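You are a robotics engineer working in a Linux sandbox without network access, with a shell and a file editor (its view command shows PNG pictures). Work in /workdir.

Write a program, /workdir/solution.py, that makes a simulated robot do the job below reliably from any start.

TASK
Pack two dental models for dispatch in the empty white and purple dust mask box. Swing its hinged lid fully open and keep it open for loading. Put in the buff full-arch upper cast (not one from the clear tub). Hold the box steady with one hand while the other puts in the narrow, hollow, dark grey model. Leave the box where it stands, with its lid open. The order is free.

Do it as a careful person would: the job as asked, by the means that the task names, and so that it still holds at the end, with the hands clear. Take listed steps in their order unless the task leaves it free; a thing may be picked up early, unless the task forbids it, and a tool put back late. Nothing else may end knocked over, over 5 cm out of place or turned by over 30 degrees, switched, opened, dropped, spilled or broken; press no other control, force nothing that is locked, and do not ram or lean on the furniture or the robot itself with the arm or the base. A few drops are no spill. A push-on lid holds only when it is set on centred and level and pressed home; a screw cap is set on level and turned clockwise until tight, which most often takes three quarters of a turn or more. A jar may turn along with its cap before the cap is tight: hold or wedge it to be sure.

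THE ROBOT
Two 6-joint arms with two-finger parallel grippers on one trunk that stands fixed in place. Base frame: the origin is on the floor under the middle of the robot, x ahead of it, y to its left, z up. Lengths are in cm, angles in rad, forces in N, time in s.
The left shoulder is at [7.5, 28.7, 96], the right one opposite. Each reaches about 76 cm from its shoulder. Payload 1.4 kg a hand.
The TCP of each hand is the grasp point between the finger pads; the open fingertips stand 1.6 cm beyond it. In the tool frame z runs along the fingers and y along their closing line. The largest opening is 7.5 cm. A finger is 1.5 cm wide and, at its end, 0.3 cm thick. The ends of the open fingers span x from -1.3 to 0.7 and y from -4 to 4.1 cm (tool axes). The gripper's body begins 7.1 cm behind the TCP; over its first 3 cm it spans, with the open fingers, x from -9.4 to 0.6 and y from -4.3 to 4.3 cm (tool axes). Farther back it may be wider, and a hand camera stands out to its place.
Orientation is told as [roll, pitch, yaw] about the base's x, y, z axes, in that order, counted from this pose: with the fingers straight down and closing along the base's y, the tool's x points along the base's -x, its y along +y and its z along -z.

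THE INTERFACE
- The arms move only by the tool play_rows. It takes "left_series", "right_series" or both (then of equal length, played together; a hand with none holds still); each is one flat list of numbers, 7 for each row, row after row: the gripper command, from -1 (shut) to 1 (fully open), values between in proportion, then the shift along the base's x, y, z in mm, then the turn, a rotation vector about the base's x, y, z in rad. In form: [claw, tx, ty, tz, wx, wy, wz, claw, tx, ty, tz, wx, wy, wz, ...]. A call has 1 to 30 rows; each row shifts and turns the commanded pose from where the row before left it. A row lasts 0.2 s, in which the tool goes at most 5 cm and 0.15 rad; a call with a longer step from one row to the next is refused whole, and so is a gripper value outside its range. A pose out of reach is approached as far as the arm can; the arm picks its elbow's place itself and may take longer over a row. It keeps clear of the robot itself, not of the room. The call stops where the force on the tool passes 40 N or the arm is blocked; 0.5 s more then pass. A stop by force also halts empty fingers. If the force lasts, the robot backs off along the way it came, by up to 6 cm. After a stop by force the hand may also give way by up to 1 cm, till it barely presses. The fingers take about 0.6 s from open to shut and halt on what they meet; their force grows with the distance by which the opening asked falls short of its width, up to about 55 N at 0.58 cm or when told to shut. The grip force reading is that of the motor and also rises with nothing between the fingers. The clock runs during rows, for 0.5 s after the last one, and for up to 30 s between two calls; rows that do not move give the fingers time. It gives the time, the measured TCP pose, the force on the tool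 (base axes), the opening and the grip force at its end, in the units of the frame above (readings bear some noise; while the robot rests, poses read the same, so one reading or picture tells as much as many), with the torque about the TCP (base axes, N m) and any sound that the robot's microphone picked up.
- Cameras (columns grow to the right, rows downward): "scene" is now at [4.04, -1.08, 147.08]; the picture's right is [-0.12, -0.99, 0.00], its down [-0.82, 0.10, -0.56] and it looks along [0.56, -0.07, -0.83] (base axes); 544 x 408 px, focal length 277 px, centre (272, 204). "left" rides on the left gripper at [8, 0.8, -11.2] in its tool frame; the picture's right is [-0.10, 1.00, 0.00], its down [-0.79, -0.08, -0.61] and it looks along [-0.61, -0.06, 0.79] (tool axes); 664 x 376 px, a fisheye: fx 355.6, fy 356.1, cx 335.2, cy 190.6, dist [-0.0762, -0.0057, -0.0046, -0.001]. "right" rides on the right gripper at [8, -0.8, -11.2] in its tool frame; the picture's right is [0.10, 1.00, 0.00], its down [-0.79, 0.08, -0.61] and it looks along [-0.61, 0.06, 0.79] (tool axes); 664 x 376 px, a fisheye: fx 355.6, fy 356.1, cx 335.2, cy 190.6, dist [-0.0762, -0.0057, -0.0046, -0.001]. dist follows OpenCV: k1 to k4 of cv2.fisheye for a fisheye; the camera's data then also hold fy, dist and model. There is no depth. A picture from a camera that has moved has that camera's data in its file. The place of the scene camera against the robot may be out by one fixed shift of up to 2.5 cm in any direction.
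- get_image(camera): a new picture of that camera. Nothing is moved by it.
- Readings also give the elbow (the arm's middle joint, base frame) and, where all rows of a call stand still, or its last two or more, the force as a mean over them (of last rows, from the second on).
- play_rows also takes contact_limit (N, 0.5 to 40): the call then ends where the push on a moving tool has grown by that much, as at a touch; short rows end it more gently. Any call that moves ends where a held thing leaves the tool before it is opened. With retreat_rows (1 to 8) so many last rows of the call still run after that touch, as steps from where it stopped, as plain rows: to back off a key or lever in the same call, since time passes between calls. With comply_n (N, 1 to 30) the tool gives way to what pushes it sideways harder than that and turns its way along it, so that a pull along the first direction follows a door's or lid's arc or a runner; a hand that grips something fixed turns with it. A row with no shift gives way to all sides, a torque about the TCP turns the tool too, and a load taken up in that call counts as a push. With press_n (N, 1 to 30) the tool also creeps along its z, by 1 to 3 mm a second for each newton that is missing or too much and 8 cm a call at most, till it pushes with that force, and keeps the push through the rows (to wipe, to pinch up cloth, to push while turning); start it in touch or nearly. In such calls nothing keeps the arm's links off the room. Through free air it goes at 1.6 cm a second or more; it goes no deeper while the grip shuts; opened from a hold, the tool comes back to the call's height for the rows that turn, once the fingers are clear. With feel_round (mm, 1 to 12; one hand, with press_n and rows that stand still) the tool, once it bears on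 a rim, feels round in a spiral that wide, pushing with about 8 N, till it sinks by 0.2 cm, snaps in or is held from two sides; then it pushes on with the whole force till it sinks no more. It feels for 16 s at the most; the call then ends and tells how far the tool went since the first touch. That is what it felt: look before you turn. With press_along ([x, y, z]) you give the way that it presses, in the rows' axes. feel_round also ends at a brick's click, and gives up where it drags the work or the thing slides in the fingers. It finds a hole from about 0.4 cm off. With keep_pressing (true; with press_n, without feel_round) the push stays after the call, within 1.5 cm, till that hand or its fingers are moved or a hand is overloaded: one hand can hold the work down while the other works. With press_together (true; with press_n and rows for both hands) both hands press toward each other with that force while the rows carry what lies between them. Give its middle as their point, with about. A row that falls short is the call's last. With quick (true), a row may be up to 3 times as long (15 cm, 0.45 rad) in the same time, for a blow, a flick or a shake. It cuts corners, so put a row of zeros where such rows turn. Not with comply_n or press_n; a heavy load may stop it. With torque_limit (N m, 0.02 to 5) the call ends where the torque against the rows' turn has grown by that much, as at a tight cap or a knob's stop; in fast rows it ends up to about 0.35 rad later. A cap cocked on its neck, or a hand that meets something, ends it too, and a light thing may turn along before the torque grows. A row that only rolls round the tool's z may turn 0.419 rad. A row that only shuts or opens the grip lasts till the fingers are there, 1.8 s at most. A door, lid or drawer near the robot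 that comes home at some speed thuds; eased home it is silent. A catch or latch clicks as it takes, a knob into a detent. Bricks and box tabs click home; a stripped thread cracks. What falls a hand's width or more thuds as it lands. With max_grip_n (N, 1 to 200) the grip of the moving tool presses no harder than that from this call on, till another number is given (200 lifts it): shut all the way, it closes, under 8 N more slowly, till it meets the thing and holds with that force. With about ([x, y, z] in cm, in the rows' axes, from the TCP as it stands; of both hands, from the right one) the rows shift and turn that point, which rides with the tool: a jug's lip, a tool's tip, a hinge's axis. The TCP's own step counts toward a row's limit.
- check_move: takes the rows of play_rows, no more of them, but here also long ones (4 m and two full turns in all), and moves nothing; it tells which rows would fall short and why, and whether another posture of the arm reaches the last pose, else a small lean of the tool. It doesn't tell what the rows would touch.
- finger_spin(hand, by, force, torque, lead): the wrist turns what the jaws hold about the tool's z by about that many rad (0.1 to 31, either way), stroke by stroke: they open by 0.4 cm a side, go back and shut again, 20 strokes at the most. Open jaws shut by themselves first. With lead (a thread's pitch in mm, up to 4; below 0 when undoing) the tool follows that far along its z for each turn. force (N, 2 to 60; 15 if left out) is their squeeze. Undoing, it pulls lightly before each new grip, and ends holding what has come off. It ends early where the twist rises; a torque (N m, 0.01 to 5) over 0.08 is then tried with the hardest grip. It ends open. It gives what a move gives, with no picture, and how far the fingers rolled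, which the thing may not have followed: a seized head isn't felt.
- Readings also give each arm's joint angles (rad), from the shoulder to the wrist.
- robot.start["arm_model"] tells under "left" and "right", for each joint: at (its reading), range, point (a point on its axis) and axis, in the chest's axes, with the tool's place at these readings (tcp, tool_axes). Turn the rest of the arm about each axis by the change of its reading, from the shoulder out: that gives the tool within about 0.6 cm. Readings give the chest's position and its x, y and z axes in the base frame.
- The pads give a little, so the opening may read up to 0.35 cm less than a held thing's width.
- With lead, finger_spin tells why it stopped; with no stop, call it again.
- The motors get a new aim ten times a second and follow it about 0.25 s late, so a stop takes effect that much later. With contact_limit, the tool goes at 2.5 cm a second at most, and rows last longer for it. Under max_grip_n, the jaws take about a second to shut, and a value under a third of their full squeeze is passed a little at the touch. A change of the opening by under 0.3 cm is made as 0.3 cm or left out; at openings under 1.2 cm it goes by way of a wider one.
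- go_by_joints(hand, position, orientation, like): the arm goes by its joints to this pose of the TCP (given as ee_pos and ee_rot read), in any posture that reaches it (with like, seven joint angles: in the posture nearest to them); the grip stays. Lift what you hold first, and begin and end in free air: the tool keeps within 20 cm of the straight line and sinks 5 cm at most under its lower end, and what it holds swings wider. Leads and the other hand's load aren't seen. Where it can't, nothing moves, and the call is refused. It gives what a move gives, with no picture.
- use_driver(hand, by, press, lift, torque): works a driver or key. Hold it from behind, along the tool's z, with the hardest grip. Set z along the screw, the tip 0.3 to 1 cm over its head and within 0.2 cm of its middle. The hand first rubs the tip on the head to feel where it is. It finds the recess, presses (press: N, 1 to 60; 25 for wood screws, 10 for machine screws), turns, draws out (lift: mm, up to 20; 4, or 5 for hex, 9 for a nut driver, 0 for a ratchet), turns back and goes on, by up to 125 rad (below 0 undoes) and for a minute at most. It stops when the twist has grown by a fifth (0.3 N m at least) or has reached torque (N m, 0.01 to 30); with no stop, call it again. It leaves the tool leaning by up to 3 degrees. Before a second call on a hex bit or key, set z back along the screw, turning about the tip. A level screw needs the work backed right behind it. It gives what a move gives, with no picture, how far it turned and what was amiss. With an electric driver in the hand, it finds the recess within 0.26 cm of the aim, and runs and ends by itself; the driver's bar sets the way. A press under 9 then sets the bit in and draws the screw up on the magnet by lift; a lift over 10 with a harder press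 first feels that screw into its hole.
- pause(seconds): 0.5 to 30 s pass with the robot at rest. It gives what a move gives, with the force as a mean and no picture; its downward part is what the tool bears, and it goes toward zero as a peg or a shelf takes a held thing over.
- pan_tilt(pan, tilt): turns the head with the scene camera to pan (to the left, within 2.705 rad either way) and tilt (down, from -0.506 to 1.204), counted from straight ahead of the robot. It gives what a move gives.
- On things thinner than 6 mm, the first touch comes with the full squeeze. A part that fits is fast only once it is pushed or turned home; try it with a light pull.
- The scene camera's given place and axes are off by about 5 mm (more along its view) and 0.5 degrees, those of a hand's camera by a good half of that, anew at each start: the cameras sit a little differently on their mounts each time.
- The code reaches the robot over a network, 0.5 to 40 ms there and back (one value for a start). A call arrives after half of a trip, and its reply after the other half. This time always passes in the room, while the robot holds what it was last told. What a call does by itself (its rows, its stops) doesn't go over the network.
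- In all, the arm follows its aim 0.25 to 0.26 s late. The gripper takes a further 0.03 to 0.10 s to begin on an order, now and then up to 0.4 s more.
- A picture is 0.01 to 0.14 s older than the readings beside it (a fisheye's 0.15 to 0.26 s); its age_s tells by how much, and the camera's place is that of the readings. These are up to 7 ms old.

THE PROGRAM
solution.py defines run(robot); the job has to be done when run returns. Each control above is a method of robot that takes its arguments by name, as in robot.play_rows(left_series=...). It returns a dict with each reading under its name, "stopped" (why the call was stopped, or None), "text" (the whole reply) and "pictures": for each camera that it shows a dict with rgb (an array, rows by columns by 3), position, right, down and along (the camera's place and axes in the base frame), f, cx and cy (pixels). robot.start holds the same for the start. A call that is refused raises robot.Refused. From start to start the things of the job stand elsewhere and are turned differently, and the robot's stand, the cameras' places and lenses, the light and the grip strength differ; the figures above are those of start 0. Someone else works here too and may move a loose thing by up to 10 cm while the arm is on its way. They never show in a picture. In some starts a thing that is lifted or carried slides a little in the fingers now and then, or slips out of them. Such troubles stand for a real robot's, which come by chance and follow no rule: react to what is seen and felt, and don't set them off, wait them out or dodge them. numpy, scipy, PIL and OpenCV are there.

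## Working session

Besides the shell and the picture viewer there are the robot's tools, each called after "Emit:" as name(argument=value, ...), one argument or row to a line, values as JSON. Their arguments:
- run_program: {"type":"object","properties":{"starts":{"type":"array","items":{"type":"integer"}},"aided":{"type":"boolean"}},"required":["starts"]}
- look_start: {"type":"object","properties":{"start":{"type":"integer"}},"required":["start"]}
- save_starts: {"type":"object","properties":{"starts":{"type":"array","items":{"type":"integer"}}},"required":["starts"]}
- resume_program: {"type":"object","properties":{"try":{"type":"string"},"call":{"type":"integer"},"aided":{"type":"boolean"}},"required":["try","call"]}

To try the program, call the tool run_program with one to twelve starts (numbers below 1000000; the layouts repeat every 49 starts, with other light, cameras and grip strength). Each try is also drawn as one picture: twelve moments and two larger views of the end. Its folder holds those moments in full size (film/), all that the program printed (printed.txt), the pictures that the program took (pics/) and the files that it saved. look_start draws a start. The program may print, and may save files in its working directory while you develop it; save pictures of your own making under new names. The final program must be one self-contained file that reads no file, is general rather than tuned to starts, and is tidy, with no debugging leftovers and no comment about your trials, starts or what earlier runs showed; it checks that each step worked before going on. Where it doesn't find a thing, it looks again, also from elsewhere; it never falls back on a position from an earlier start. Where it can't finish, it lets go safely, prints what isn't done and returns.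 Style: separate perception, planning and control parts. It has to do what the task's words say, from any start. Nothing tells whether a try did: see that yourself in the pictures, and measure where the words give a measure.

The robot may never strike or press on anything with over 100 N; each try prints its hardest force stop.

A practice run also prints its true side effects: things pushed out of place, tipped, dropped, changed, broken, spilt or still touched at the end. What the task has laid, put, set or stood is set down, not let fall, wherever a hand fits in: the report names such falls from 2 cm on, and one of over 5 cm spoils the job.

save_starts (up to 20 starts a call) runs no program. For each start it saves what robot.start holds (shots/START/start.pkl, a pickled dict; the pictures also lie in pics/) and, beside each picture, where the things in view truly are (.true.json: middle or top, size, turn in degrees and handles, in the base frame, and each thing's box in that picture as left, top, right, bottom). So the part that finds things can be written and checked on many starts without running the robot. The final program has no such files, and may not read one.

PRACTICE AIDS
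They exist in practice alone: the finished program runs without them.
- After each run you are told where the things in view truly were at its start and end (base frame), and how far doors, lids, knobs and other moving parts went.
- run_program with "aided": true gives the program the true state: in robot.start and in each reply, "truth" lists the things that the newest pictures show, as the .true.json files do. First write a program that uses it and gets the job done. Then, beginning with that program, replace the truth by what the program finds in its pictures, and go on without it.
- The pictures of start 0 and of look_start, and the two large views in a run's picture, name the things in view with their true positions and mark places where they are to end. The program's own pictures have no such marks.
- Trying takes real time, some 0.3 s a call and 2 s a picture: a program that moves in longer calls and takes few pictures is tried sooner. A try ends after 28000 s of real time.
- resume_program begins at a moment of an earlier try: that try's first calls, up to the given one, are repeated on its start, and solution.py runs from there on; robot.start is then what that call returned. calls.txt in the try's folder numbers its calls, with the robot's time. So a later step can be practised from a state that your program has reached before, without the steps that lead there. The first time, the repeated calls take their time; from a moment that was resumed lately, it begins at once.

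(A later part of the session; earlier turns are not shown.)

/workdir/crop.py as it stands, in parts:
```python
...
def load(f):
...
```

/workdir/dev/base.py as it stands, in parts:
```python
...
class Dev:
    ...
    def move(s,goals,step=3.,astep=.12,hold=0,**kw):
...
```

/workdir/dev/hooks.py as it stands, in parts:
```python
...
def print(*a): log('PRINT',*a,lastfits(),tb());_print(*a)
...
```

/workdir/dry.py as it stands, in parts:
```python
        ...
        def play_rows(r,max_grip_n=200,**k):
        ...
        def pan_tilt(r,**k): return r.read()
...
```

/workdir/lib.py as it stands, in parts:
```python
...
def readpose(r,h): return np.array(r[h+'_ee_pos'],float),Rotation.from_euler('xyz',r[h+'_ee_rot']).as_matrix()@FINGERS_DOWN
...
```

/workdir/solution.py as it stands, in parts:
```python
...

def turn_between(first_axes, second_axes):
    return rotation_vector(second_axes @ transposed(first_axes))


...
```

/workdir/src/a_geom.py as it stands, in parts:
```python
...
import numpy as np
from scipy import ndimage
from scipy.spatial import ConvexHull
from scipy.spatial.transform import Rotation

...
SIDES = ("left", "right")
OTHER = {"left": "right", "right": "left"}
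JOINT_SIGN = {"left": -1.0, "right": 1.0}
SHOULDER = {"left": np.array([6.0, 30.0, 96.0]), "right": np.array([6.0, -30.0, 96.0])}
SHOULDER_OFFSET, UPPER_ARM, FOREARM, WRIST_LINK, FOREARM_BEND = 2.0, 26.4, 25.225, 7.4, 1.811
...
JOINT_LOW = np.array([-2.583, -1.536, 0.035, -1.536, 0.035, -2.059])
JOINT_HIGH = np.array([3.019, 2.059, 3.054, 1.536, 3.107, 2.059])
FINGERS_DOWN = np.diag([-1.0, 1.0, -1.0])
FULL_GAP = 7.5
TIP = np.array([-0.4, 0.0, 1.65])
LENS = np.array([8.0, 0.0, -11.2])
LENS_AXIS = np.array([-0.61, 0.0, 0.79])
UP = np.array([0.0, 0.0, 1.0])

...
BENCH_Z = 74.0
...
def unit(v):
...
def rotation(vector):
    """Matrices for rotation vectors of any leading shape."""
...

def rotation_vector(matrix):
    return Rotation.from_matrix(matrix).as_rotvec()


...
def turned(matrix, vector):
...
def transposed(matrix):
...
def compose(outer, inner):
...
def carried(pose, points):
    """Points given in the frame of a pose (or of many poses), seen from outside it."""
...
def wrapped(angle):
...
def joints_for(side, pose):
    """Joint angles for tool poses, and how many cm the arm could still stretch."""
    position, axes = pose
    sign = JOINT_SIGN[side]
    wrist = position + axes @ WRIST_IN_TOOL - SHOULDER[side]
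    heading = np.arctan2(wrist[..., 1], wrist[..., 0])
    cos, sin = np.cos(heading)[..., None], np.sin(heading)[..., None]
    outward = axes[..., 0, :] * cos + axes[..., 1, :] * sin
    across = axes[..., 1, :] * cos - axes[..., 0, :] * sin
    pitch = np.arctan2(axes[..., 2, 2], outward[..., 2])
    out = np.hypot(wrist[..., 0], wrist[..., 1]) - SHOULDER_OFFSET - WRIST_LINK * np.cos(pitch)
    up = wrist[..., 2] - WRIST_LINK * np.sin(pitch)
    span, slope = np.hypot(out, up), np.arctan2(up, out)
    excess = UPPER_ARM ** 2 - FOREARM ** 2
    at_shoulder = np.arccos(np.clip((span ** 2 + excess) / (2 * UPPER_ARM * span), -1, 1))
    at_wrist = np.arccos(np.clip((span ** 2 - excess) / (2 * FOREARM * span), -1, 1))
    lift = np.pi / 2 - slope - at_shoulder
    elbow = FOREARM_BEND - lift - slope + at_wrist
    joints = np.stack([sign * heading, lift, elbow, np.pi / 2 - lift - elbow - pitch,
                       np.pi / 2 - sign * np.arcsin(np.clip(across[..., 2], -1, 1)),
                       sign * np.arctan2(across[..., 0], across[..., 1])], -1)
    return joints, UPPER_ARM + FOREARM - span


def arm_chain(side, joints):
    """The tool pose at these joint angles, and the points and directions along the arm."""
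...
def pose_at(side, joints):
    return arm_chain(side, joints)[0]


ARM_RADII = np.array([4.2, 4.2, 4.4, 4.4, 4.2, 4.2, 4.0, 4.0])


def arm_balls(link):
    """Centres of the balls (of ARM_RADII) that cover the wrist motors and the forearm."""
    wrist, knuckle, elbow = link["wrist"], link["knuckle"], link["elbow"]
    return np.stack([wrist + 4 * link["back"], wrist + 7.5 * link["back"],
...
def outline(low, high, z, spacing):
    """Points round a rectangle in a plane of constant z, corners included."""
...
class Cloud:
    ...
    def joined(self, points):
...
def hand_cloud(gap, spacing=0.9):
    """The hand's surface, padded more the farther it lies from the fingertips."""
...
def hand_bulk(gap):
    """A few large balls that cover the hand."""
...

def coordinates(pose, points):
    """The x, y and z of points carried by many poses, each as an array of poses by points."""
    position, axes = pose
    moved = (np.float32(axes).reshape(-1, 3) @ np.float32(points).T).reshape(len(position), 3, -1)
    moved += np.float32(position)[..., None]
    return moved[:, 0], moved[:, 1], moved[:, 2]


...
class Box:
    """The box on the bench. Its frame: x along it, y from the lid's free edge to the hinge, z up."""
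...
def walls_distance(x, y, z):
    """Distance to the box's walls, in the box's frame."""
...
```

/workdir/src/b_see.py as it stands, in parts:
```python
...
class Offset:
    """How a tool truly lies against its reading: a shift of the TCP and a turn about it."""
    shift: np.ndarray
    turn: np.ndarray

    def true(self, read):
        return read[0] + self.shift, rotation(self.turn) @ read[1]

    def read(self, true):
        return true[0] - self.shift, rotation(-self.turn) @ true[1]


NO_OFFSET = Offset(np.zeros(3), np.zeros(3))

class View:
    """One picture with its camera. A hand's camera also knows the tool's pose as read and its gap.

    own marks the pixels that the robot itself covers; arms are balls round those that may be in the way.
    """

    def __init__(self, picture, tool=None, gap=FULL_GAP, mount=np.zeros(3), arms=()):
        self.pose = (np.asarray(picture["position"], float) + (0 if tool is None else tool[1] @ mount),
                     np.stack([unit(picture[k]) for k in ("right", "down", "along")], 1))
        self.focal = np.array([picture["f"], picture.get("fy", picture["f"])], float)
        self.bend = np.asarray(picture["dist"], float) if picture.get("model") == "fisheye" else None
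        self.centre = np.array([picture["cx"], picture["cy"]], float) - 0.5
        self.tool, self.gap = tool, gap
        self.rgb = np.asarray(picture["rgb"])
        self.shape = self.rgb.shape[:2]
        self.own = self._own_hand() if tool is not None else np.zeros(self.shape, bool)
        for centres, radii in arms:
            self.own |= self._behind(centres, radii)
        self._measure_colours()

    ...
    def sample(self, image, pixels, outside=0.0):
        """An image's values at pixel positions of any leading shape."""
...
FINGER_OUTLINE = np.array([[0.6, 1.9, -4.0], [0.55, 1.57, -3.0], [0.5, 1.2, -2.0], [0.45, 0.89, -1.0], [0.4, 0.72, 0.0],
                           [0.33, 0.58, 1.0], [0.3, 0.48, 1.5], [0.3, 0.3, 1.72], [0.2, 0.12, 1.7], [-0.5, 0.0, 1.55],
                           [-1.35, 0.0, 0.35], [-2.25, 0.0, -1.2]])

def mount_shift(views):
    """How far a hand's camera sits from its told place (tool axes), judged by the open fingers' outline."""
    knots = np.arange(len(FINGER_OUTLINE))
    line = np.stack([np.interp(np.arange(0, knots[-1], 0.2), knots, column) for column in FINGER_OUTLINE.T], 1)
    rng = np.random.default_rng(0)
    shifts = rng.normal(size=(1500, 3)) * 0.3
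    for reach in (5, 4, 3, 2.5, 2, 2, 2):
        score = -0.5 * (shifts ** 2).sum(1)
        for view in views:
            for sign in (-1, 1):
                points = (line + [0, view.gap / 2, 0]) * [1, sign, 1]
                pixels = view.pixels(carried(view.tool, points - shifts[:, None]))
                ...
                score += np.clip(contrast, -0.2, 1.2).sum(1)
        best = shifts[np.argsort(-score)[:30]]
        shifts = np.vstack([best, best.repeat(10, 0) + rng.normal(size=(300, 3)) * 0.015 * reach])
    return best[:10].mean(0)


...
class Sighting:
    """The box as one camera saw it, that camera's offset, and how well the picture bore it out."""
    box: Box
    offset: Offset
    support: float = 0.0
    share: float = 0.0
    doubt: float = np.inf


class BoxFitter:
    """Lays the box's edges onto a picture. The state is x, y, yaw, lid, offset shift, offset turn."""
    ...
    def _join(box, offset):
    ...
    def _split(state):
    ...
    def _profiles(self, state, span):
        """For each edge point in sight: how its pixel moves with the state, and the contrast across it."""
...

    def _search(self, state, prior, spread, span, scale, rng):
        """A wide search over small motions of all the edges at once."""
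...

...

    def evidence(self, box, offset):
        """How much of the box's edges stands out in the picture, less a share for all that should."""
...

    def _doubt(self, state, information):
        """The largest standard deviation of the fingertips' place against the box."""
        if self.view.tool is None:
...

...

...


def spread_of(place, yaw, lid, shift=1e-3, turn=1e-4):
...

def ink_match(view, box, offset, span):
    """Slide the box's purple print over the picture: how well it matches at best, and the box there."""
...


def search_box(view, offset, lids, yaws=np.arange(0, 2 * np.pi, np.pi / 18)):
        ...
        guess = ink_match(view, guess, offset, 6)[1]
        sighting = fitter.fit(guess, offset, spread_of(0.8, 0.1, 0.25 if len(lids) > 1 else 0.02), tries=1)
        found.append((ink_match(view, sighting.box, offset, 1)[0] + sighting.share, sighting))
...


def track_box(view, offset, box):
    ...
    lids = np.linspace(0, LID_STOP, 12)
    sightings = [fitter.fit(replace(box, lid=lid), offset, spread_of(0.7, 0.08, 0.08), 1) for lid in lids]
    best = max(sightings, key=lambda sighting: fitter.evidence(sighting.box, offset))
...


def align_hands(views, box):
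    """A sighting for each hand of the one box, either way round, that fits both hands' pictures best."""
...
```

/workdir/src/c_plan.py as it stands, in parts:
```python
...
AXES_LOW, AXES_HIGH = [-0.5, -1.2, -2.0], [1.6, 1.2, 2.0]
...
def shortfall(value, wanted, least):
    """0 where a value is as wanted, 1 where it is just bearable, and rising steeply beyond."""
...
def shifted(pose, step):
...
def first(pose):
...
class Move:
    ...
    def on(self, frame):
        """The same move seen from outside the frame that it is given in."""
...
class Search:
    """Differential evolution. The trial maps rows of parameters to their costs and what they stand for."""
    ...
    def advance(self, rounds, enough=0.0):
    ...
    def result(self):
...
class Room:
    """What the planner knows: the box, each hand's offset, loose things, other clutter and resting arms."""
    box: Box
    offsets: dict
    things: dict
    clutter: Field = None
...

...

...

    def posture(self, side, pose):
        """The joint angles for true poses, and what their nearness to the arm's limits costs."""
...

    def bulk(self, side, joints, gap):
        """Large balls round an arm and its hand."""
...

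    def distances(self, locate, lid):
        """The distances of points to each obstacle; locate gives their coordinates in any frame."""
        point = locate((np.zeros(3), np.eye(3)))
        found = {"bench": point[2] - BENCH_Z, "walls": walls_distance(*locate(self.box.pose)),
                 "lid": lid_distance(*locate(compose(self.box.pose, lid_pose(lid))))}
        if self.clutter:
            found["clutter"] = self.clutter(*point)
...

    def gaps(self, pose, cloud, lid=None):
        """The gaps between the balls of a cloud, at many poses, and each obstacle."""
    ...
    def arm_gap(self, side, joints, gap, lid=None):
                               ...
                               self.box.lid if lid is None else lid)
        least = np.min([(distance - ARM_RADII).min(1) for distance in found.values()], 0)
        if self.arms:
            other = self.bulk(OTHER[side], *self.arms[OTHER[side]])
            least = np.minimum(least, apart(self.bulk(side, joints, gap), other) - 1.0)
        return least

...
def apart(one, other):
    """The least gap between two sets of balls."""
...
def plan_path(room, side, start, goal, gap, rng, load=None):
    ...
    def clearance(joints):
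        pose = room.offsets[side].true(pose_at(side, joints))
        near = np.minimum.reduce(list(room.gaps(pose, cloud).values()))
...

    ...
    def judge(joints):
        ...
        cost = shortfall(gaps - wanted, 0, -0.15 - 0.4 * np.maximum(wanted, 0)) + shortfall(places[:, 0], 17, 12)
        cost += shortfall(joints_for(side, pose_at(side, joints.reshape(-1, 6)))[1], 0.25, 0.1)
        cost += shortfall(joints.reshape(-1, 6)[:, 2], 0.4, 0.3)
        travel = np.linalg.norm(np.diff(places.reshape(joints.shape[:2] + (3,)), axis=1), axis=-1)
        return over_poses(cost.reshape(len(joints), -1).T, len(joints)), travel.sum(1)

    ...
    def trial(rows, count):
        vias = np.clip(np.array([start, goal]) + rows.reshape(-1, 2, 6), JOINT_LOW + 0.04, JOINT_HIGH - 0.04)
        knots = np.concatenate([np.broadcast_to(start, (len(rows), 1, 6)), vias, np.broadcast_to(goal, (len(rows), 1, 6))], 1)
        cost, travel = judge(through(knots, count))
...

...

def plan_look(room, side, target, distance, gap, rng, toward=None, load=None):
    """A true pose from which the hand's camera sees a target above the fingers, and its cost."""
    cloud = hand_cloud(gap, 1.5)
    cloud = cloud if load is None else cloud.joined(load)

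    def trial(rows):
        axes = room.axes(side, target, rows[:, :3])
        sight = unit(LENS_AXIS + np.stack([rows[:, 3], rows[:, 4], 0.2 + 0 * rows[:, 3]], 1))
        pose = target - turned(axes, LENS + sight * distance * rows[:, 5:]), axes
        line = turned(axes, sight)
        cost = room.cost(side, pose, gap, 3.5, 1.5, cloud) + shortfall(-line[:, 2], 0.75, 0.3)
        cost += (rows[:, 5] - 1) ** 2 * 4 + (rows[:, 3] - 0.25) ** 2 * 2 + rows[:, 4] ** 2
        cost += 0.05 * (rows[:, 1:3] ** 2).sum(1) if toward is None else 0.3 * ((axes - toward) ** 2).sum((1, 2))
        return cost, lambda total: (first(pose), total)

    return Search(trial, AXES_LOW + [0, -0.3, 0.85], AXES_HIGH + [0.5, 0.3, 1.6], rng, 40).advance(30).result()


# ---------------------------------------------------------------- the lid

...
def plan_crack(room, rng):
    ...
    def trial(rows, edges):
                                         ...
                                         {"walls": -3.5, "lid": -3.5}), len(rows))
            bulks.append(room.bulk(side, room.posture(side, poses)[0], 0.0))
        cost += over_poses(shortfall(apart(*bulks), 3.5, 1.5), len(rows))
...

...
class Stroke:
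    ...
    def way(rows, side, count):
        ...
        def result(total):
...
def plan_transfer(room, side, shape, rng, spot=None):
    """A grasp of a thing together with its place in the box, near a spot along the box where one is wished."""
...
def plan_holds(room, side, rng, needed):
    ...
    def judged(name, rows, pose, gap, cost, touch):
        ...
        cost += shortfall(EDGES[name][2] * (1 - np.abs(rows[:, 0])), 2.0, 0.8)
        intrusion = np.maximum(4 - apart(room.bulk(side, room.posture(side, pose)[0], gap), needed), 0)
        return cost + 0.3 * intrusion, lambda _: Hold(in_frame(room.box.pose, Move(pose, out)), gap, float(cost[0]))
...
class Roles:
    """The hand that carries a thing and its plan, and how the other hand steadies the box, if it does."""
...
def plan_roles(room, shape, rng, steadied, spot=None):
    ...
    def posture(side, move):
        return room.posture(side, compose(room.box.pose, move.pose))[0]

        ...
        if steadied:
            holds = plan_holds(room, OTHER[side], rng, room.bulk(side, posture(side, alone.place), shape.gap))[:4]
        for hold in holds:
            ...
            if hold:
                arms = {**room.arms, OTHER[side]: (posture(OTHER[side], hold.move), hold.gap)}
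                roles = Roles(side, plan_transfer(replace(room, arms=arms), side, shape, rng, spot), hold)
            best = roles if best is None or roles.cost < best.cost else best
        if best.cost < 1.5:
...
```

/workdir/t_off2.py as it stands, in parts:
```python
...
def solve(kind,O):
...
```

```bash
cd /workdir && cp -r src src_bak1 && python - <<'E'
def sub(s,a,b,n=1):
    assert s.count(a)>=1,a
    return s.replace(a,b)
def cut(s,a,b,new):
    i=s.index(a);j=s.index(b,i);return s[:i]+new+s[j:]
# ---------------- geometry
p='src/a_geom.py';s=open(p).read()
s=sub(s,'''def rotation_vector(matrix):
    return Rotation.from_matrix(matrix).as_rotvec()
''','''def turn_between(first_axes, second_axes):
    return Rotation.from_matrix(second_axes @ transposed(first_axes)).as_rotvec()
''')
s=sub(s,'"""Joint angles for tool poses, and how many cm the arm could still stretch."""','"""Joint angles for tool poses, or as near as the arm gets, and how many cm it could still stretch."""')
s=sub(s,'''    span, slope = np.hypot(out, up), np.arctan2(up, out)
''','''    spare, slope = UPPER_ARM + FOREARM - np.hypot(out, up), np.arctan2(up, out)
    span = UPPER_ARM + FOREARM - np.maximum(spare, 0.2)
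''')
s=sub(s,"    return joints, UPPER_ARM + FOREARM - span\n","    return joints, spare\n")
s=sub(s,'''    return arm_chain(side, joints)[0]

''','''    return arm_chain(side, joints)[0]


def jacobian(side, joints):
    """How the TCP shifts and turns with each joint."""
    (place, axes), (places, turns) = pose_at(side, joints), pose_at(side, joints + 1e-4 * np.eye(6))
    return 1e4 * np.hstack([places - place, turn_between(axes, turns)]).T

''')
s=sub(s,"LENS_AXIS = np.array([-0.61, 0.0, 0.79])\n","LENS_TILT = 0.657\n")
s=sub(s,"FULL_GAP = 7.5\n","TRUNK_FRONT, TRUNK_HALF_WIDTH, TRUNK_TOP = 15.5, 42.0, 108.0\nFULL_GAP = 7.5\n")
s=sub(s,"from scipy import ndimage\n","from scipy import ndimage\nfrom scipy.linalg import block_diag\n")
open(p,'w').write(s)
# ---------------- perception
p='src/b_see.py';s=open(p).read()
s=sub(s,'"""How a tool truly lies against its reading: a shift of the TCP and a turn about it."""','"""How a tool or the head camera truly lies against its reading: a shift, and a turn about its origin."""')
s=sub(s,'''
    def read(self, true):
        return true[0] - self.shift, rotation(-self.turn) @ true[1]
''','')
s=sub(s,'''

class View:
''','''

class Bias:
    """How far an arm's joints truly stand from their readings: overall, and round the posture last measured.

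    Before any measurement the biases may be large, but only such as leave the fingertips near their reading.
    """
    MOUNT_PLAY = np.diag([0.12] * 3 + [0.005] * 3) ** 2

    def __init__(self, side):
        self.side = side
        spots = np.array([(x, -JOINT_SIGN[side] * y, z) for x in (25, 45) for y in (10, 30) for z in (80, 100)], float)
        slopes = np.array([jacobian(side, joints)[:3] for joints in joints_for(side, (spots, np.array([FINGERS_DOWN] * 8)))[0]])
        self.covariance = np.linalg.inv(np.eye(6) / 0.06 ** 2 + (transposed(slopes) @ slopes).mean(0) / 0.35 ** 2)
        self.local_play = 0.04 * self.covariance + np.eye(6) * 0.005 ** 2
        self.overall = self.local = np.zeros(6)

    @staticmethod
    def _offset(read, true):
        return Offset(true[0] - read[0], turn_between(read[1], true[1]))

    def offset(self, view):
        return self._offset(view.tool, pose_at(self.side, view.joints + self.local))

    def expect(self, view):
        """The tool's offset in a view by the overall bias, and its covariance."""
        slope = jacobian(self.side, view.joints + self.overall)
        return (self._offset(view.tool, pose_at(self.side, view.joints + self.overall)),
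                slope @ (self.covariance + self.local_play) @ slope.T + self.MOUNT_PLAY)

    def take_in(self, view, sighting):
        """A Kalman step, from a sighting that was fitted with expect as its prior."""
        expected, doubt = self.expect(view)
        gain = np.linalg.solve(doubt, jacobian(self.side, view.joints + self.overall)).T
        surprise = gain @ np.concatenate([sighting.offset.shift - expected.shift, sighting.offset.turn - expected.turn])
        self.local = self.overall + (self.covariance + self.local_play) @ surprise
        self.overall = self.overall + self.covariance @ surprise
        self.covariance = self.covariance - self.covariance @ gain @ (doubt - sighting.doubt) @ gain.T @ self.covariance


class View:
''')
s=sub(s,"A hand's camera also knows the tool's pose as read and its gap.","A hand's camera also knows the tool's pose and joints as read, and its gap.")
s=sub(s,"def __init__(self, picture, tool=None, gap=FULL_GAP, mount=np.zeros(3), arms=()):","def __init__(self, picture, arms=(), tool=None, joints=None, gap=FULL_GAP, mount=np.zeros(3)):")
s=sub(s,"self.tool, self.gap = tool, gap","self.tool, self.joints, self.gap = tool, joints, gap")
s=cut(s,"def mount_shift(views):","        best = shifts[np.argsort(-score)[:30]]",'''def mount_shift(view):
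    """How far a hand's camera sits from its told place (tool axes), judged by the open fingers' outline."""
    knots = np.arange(len(FINGER_OUTLINE))
    line = np.stack([np.interp(np.arange(0, knots[-1], 0.2), knots, column) for column in FINGER_OUTLINE.T], 1)
    rng = np.random.default_rng(0)
    shifts = rng.normal(size=(1500, 3)) * 0.3
    for reach in (5, 4, 3, 2.5, 2, 2, 2):
        score = -0.5 * (shifts ** 2).sum(1)
        for sign in (-1, 1):
            points = (line + [0, view.gap / 2, 0]) * [1, sign, 1]
            pixels = view.pixels(carried(view.tool, points - shifts[:, None]))
            tangent = unit(np.gradient(pixels, axis=1))
            outward = reach * sign * np.stack([-tangent[..., 1], tangent[..., 0]], -1)
            outward *= np.sign(((pixels - pixels.mean(1, keepdims=True)) * outward).sum())
            contrast = view.sample(view.light, pixels + outward) - view.sample(view.light, pixels - outward)
            score += np.clip(contrast, -0.2, 1.2).sum(1)
''')
s=sub(s,'''    """The box as one camera saw it, that camera's offset, and how well the picture bore it out."""
    box: Box
    offset: Offset
    support: float = 0.0
    share: float = 0.0
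    doubt: float = np.inf
''','''    """The box as one camera saw it, that camera's offset with its covariance, and how well the picture bore it out."""
    box: Box
    offset: Offset
    doubt: np.ndarray
    support: float
    share: float
''')
s=cut(s,"    def _search(self","    def evidence(",'''    def _search(self, state, prior, whiten, span, scale, rng):
        """A wide search over small motions of all the edges at once."""
        moves, response, _, free, _, _ = self._profiles(state, span)
        if len(moves) < 10:
            return state
        response = np.where(free, response, 0.2)
        rows = np.arange(len(moves))
        steps = scale * rng.normal(size=(3000, len(state))) @ np.linalg.inv(whiten).T
        steps[0] = 0
        for blur in (span / 7, span / 11, span / 18, span / 30):
            table = ndimage.maximum_filter1d(response, 1 + 2 * int(blur / 2), axis=1)
            table = np.pad(ndimage.gaussian_filter1d(table, max(blur / 2, 0.7), axis=1), ((0, 0), (1, 1)), constant_values=0.1)
            for _ in range(2):
                columns = np.clip(np.round(steps @ moves.T).astype(int) + span + 1, 0, 2 * span + 2)
                score = table[rows, columns].sum(1) - 0.8 * (((state + steps - prior) @ whiten.T) ** 2).sum(1)
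                best = steps[np.argsort(-score)[:60]]
                picks = rng.integers(0, len(best), (3, 700))
                steps = np.vstack([best, best[picks[0]] + 0.55 * (best[picks[1]] - best[picks[2]])])
        return state + best[0]

    def _polish(self, state, prior, whiten, span):
        """One weighted least-squares step onto the nearest strong edges."""
        moves, response, steep, free, is_ink, _ = self._profiles(state, span)
        information = whiten.T @ whiten
        if len(moves) < 10:
            return state, information, 0.0, 0.0
        across = np.arange(-span, span + 1)
        rows = np.arange(len(moves))
        peak = np.argmax(response * np.sqrt(steep) * np.exp(-(across / span) ** 2), 1).clip(1, 2 * span - 1)
        before, at, after = (steep[rows, peak + k] for k in (-1, 0, 1))
        shift = across[peak] + np.clip((after - before) / np.maximum(2 * (2 * at - before - after), 1e-6), -0.5, 0.5)
        strength = response[rows, peak] * (free[rows, peak - 1] & free[rows, peak + 1])
        step = np.zeros(len(state))
        for width in (span, span / 2, span / 3, span / 3):
            weight = 0.15 * strength ** 2 / (1 + ((shift - moves @ step) / width) ** 2) ** 2
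            total = information + moves.T @ (moves * weight[:, None])
            step = np.linalg.solve(total, moves.T @ (weight * shift) + information @ (prior - state))
        agreeing = strength * (np.abs(shift - moves @ step) < 1.3)
        return state + step, total, agreeing.sum(), agreeing.sum() / np.where(is_ink, 1.3, 0.7).sum()

    def fit(self, box, spread, offset, doubt=1e-8 * np.eye(6), tries=2):
        """The best sighting near a guess: a box with the spreads of its place, yaw and lid, an offset with its covariance."""
        prior = self._join(box, offset)
        whiten = np.linalg.inv(np.linalg.cholesky(block_diag(np.diag(np.square([spread[0], *spread])), doubt)))
        rng = np.random.default_rng(0)
        spans = (56, 24, 10) if self.view.tool is not None else (10,)
        best = None
        for attempt in range(tries + 1):
            state = prior
            for span in spans if attempt else spans[-1:]:
                state = self._search(state, prior, whiten, span, 1.2 * span / spans[0], rng)
            for span in (5, 4, 3, 3):
                state, information, support, share = self._polish(state, prior, whiten, span)
            merit = support * share - ((whiten @ (state - prior)) ** 2).sum()
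            if best is None or merit > best[0]:
                best = merit, Sighting(*self._split(state), np.linalg.inv(information)[4:, 4:], support, share)
        return best[1]

''')
s=cut(s,"\n    def _doubt(self","def ink_match(","\n\n")
s=sub(s,"fitter.fit(guess, offset, spread_of(0.8, 0.1, 0.25 if len(lids) > 1 else 0.02), tries=1)","fitter.fit(guess, (0.8, 0.1, 0.25 if len(lids) > 1 else 0.02), offset, tries=1)")
s=sub(s,"fitter.fit(replace(box, lid=lid), offset, spread_of(0.7, 0.08, 0.08), 1)","fitter.fit(replace(box, lid=lid), (0.7, 0.08, 0.08), offset, tries=1)")
s=s[:s.index("def align_hands(")]+'''def align_hands(views, priors, box):
    """A sighting for each hand of the one box, either way round, that fits both hands' pictures best."""
    fitters = {side: BoxFitter(view) for side, view in views.items()}
    results = []
    for turn in (0.0, np.pi):
        guess = replace(box, yaw=wrapped(box.yaw + turn))
        alone = [fitter.fit(guess, (1.4, 0.05, 0.002), *priors[side], 4) for side, fitter in fitters.items()]
        weights = [(sighting.support * sighting.share) ** 2 + 1 for sighting in alone]
        guess = Box(*np.average([(s.box.x, s.box.y, s.box.yaw) for s in alone], 0, weights))
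        both = {side: fitter.fit(guess, (0.01, 0.001, 0.002), *priors[side], 6) for side, fitter in fitters.items()}
        results.append((sum(sighting.support * sighting.share for sighting in both.values()), both))
    return max(results, key=lambda result: result[0])[1]
'''
open(p,'w').write(s)
# ---------------- planning
p='src/c_plan.py';s=open(p).read()
s=sub(s,"the box, each hand's offset, loose things","the box, each arm's joint biases, loose things")
s=sub(s,"    offsets: dict\n","    biases: dict\n")
s=cut(s,"    def posture(self","    def distances(self",'''    def with_arm(self, side, joints, gap):
        return replace(self, arms={**self.arms, side: (joints, gap)})

    def posture(self, side, pose):
        """The joint angles for poses, and what their nearness to the arm's limits costs."""
        joints, spare = joints_for(side, pose)
        read = joints - self.biases[side]
        room = np.minimum(read - JOINT_LOW, JOINT_HIGH - read).min(-1)
        return joints, shortfall(spare, 1.5, 0.25) + shortfall(room, 0.2, 0.05)

''')
s=sub(s,'''        found = {"bench": point[2] - BENCH_Z, "walls": walls_distance(*locate(self.box.pose)),
''','''        found = {"bench": point[2] - BENCH_Z, "walls": walls_distance(*locate(self.box.pose)),
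                 "trunk": np.maximum.reduce([point[0] - TRUNK_FRONT, np.abs(point[1]) - TRUNK_HALF_WIDTH, point[2] - TRUNK_TOP]),
''')
s=sub(s,"        least = np.min([(distance - ARM_RADII).min(1) for distance in found.values()], 0)\n","        least = np.min([(distance - ARM_RADII).min(1) for name, distance in found.items() if name != \"trunk\"], 0)\n")
s=sub(s,"other = self.bulk(OTHER[side]","other = arm_bulk(OTHER[side]")
s=sub(s,"apart(self.bulk(side, joints, gap), other)","apart(arm_bulk(side, joints, gap), other)")
s=sub(s,"room.bulk(side, room.posture(side, poses)[0], 0.0)","arm_bulk(side, joints_for(side, poses)[0], 0.0)")
s=sub(s,"room.bulk(side, room.posture(side, pose)[0], gap)","arm_bulk(side, joints_for(side, pose)[0], gap)")
s=sub(s,"room.bulk(side, posture(side, alone.place), shape.gap)","arm_bulk(side, posture(side, alone.place), shape.gap)")
s=sub(s,'''                arms = {**room.arms, OTHER[side]: (posture(OTHER[side], hold.move), hold.gap)}
                roles = Roles(side, plan_transfer(replace(room, arms=arms), side, shape, rng, spot), hold)
''','''                shared = room.with_arm(OTHER[side], posture(OTHER[side], hold.move), hold.gap)
                roles = Roles(side, plan_transfer(shared, side, shape, rng, spot), hold)
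''')
s=sub(s,"return room.posture(side, compose(room.box.pose, move.pose))[0]","return joints_for(side, move.on(room.box.pose).pose)[0]")
s=sub(s,"pose = room.offsets[side].true(pose_at(side, joints))","pose = pose_at(side, joints)")
s=sub(s,'''        cost += shortfall(joints_for(side, pose_at(side, joints.reshape(-1, 6)))[1], 0.25, 0.1)
        cost += shortfall(joints.reshape(-1, 6)[:, 2], 0.4, 0.3)
''','''        cost += shortfall(joints.reshape(-1, 6)[:, 2], 0.41, 0.36)
''')
s=sub(s,"vias = np.clip(np.array([start, goal]) + rows.reshape(-1, 2, 6), JOINT_LOW + 0.04, JOINT_HIGH - 0.04)","vias = np.clip(np.array([start, goal]) + rows.reshape(-1, 2, 6),\n                       JOINT_LOW + room.biases[side] + 0.04, JOINT_HIGH + room.biases[side] - 0.04)")
s=cut(s,"def plan_look(","# ---------------------------------------------------------------- the lid",'''def plan_look(room, side, target, distance, gap, rng, toward=None, load=None):
    """A pose from which the hand's camera sees a target just above the fingers, and its cost."""
    cloud = hand_cloud(gap, 1.5)
    cloud = cloud if load is None else cloud.joined(load)

    def trial(rows):
        raised, aside, farther = rows[:, 3:].T
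        axes = room.axes(side, target, rows[:, :3])
        sight = unit(np.stack([np.sin(raised - LENS_TILT), aside, np.cos(raised - LENS_TILT)], 1))
        pose = target - turned(axes, LENS + sight * distance * farther[:, None]), axes
        cost = room.cost(side, pose, gap, 3.5, 1.5, cloud) + shortfall(-turned(axes, sight)[:, 2], 0.75, 0.3)
        cost += 2 * (farther - 1) ** 2 + 8 * (raised - 0.22) ** 2 + aside ** 2
        cost += 0.05 * (rows[:, 1:3] ** 2).sum(1) if toward is None else 0.3 * ((axes - toward) ** 2).sum((1, 2))
        return cost, lambda total: (first(pose), total)

    return Search(trial, AXES_LOW + [0.1, -0.3, 0.9], AXES_HIGH + [0.3, 0.3, 1.7], rng, 40).advance(30).result()


''')
s=sub(s,'''            bulks.append(''','''            entry = shifted(pose, 1.2 * away - 1.4 * press)
            cost += 0.5 * room.posture(side, compose(room.box.pose, entry))[1]
            bulks.append(''')
open(p,'w').write(s)
p='src/a_geom.py';s=open(p).read()
s=sub(s,'''def coordinates(pose, points):''','''def arm_bulk(side, joints, gap):
    """The centres and radii of large balls round an arm and its hand."""
    pose, link = arm_chain(side, joints)
    hand = hand_bulk(gap)
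    return np.concatenate([carried(pose, hand.centres), arm_balls(link)], -2), np.concatenate([hand.radii, ARM_RADII])


def coordinates(pose, points):''')
open(p,'w').write(s)
E
cat > src/d_control.py <<'E'

# =====================================================================================
# Control: the arms follow ways in joint space, each joint led by its friction
# =====================================================================================

JOINT_FRICTION = np.radians([0.16, 0.0, 0.29, 0.22, 0.26, 0.2])
FRICTION_PER_CM_OF_REACH = np.radians([0.0, 0.0125, 0.0, 0.0, 0.0, 0.0])
ROWS_PER_CALL = 30


class Setback(Exception):
    """A step did not work out."""


class Arm:
    """What one arm was last told, and how its joints trail that. Its joint angles are as the motors read them."""

    def __init__(self, side, joints):
        self.side, self.claw = side, 1.0
        self.restart(joints)

    def restart(self, joints):
        self.aim, self.heading, self.sag = joints, np.zeros(6), np.zeros(6)

    def lead(self, joints):
        """How far the command must be ahead of the joints for them to get there."""
        reach = np.linalg.norm((pose_at(self.side, joints)[0] - SHOULDER[self.side])[:2])
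        return self.sag + (JOINT_FRICTION + FRICTION_PER_CM_OF_REACH * reach) * self.heading

    def rows(self, way):
        """One row for each posture of a way after its first."""
        aims, passed = [self.aim], way[0]
        for before, joints in zip(way, way[1:]):
            moved = np.abs(joints - passed) > 0.002
            self.heading, passed = np.where(moved, np.sign(joints - passed), self.heading), np.where(moved, joints, passed)
            self.sag = self.sag * np.exp(-np.abs(joints - before).max() / 0.6)
            aims.append(joints + self.lead(joints))
        self.aim = aims[-1]
        places, axes = pose_at(self.side, np.array(aims))
        return np.hstack([10 * np.diff(places, axis=0), turn_between(axes[:-1], axes[1:])])

    def learn(self, joints):
        """Take note of where a free motion came to rest."""
        self.sag = np.clip(self.sag + self.aim - joints - self.lead(joints), -0.03, 0.03)


class Body:
    """The robot's arms, grippers and cameras. Its joints and poses are the true ones, as far as they are known."""

    def __init__(self, robot):
        self.robot, self.reading = robot, robot.start
        self.arms = {side: Arm(side, self.read_joints(side)) for side in SIDES}
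        self.biases = {side: Bias(side) for side in SIDES}
        self.mounts = {}

    def read_joints(self, side):
        return np.delete(np.array(self.reading[f"{side}_joint angles"], float), 2)

    def joints(self, side):
        return self.read_joints(side) + self.biases[side].local

    def pose(self, side):
        return pose_at(side, self.joints(side))

    def gap(self, side):
        return float(self.reading[f"{side}_finger_gap"])

    def view(self, camera):
        picture = self.robot.get_image(camera=camera)["pictures"][camera]
        arms = [arm_bulk(side, self.joints(side), round(self.gap(side))) for side in SIDES if side != camera]
        if camera not in SIDES:
            return View(picture, arms)
        tool = (np.array(self.reading[f"{camera}_ee_pos"], float),
                Rotation.from_euler("xyz", self.reading[f"{camera}_ee_rot"]).as_matrix() @ FINGERS_DOWN)
        hand = tool, self.read_joints(camera), self.gap(camera)
        if camera not in self.mounts:
            self.mounts[camera] = mount_shift(View(picture, arms, *hand))
        return View(picture, arms, *hand, self.mounts[camera])

    def turn_head(self, pan, tilt):
        self.reading = self.robot.pan_tilt(pan=pan, tilt=tilt)

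    def _play(self, rows, **options):
        """Play rows of the hands together, splitting any that is too long."""
        longest = np.max([np.maximum(np.linalg.norm(part[:, :3], axis=1) / 48, np.linalg.norm(part[:, 3:], axis=1) / 0.145)
                          for part in rows.values()], 0)
        pieces = np.maximum(np.ceil(longest), 1).astype(int)
        series = {side: np.insert((part / pieces[:, None]).repeat(pieces, 0), 0, self.arms[side].claw, axis=1)
                  for side, part in rows.items()}
        for begin in range(0, pieces.sum(), ROWS_PER_CALL):
            call = {f"{side}_series": part[begin:begin + ROWS_PER_CALL].ravel().tolist() for side, part in series.items()}
            self.reading = self.robot.play_rows(**call, **options)
            if self.reading["stopped"]:
                break
        astray = any(np.abs(self.arms[side].aim - self.read_joints(side)).max() > 0.2 for side in rows)
        if self.reading["stopped"] or astray:
            for side in rows:
                self.arms[side].restart(self.read_joints(side))
            raise Setback(self.reading["stopped"] or "an arm fell short of its aim")

    def follow(self, ways, pace=3.5, free=True):
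        """Move along ways given as equally many postures for each side, at a pace in cm a row, gently at both ends."""
        knots = np.arange(len(next(iter(ways.values()))))
        fine = np.linspace(0, knots[-1], 40 * knots[-1] + 1)

        def postures(side, at):
            return np.stack([np.interp(at, knots, column) for column in np.array(ways[side]).T], 1)

        travel = np.zeros(len(fine) - 1)
        for side in ways:
            place, axes = pose_at(side, postures(side, fine))
            travel = np.max([travel, np.linalg.norm(np.diff(place, axis=0), axis=1),
                             28 * np.linalg.norm(turn_between(axes[:-1], axes[1:]), axis=1)], 0)
        done = np.cumsum(travel)
        effort = np.concatenate([[0], np.cumsum(travel / np.minimum(pace, 0.6 + 0.3 * np.minimum(done, done[-1] - done)) + 1e-9)])
        at = np.interp(np.linspace(0, effort[-1], int(effort[-1]) + 2), effort, fine)
        self._play({side: self.arms[side].rows(postures(side, np.append(at, at[-1])) - self.biases[side].local) for side in ways})
        for side in ways if free else ():
            self.arms[side].learn(self.read_joints(side))

    def set_gap(self, gaps, force=200, rows=2):
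        """Open or shut fingers to these gaps, pressing no harder than force."""
        for side, gap in gaps.items():
            self.arms[side].claw = 2 * gap / FULL_GAP - 1
        self._play({side: np.zeros((rows, 6)) for side in gaps}, max_grip_n=force)
E
python - <<'E'
import pickle,glob,numpy as np
from lib import *
E=[]
for f in glob.glob('runs/016_*/snap*_left.pkl')+glob.glob('runs/016_*/snap*_right.pkl'):
    S=pickle.load(open(f,'rb'));h=S['name'];p=readpose(S['read'],h);q=np.delete(S['read'][h+'_joint angles'],2);m=pose_at(h,q);E.append(np.r_[m[0]-p[0],np.degrees(turn_between(p[1],m[1]))])
E=np.array(E);print(E.mean(0),E.std(0),np.abs(E).max(0))
E
```

```text
[ 0.01 -0.   -0.   -0.01 -0.01  0.  ] [0.02 0.03 0.03 0.04 0.07 0.06] [0.06 0.08 0.12 0.15 0.14 0.16]
```

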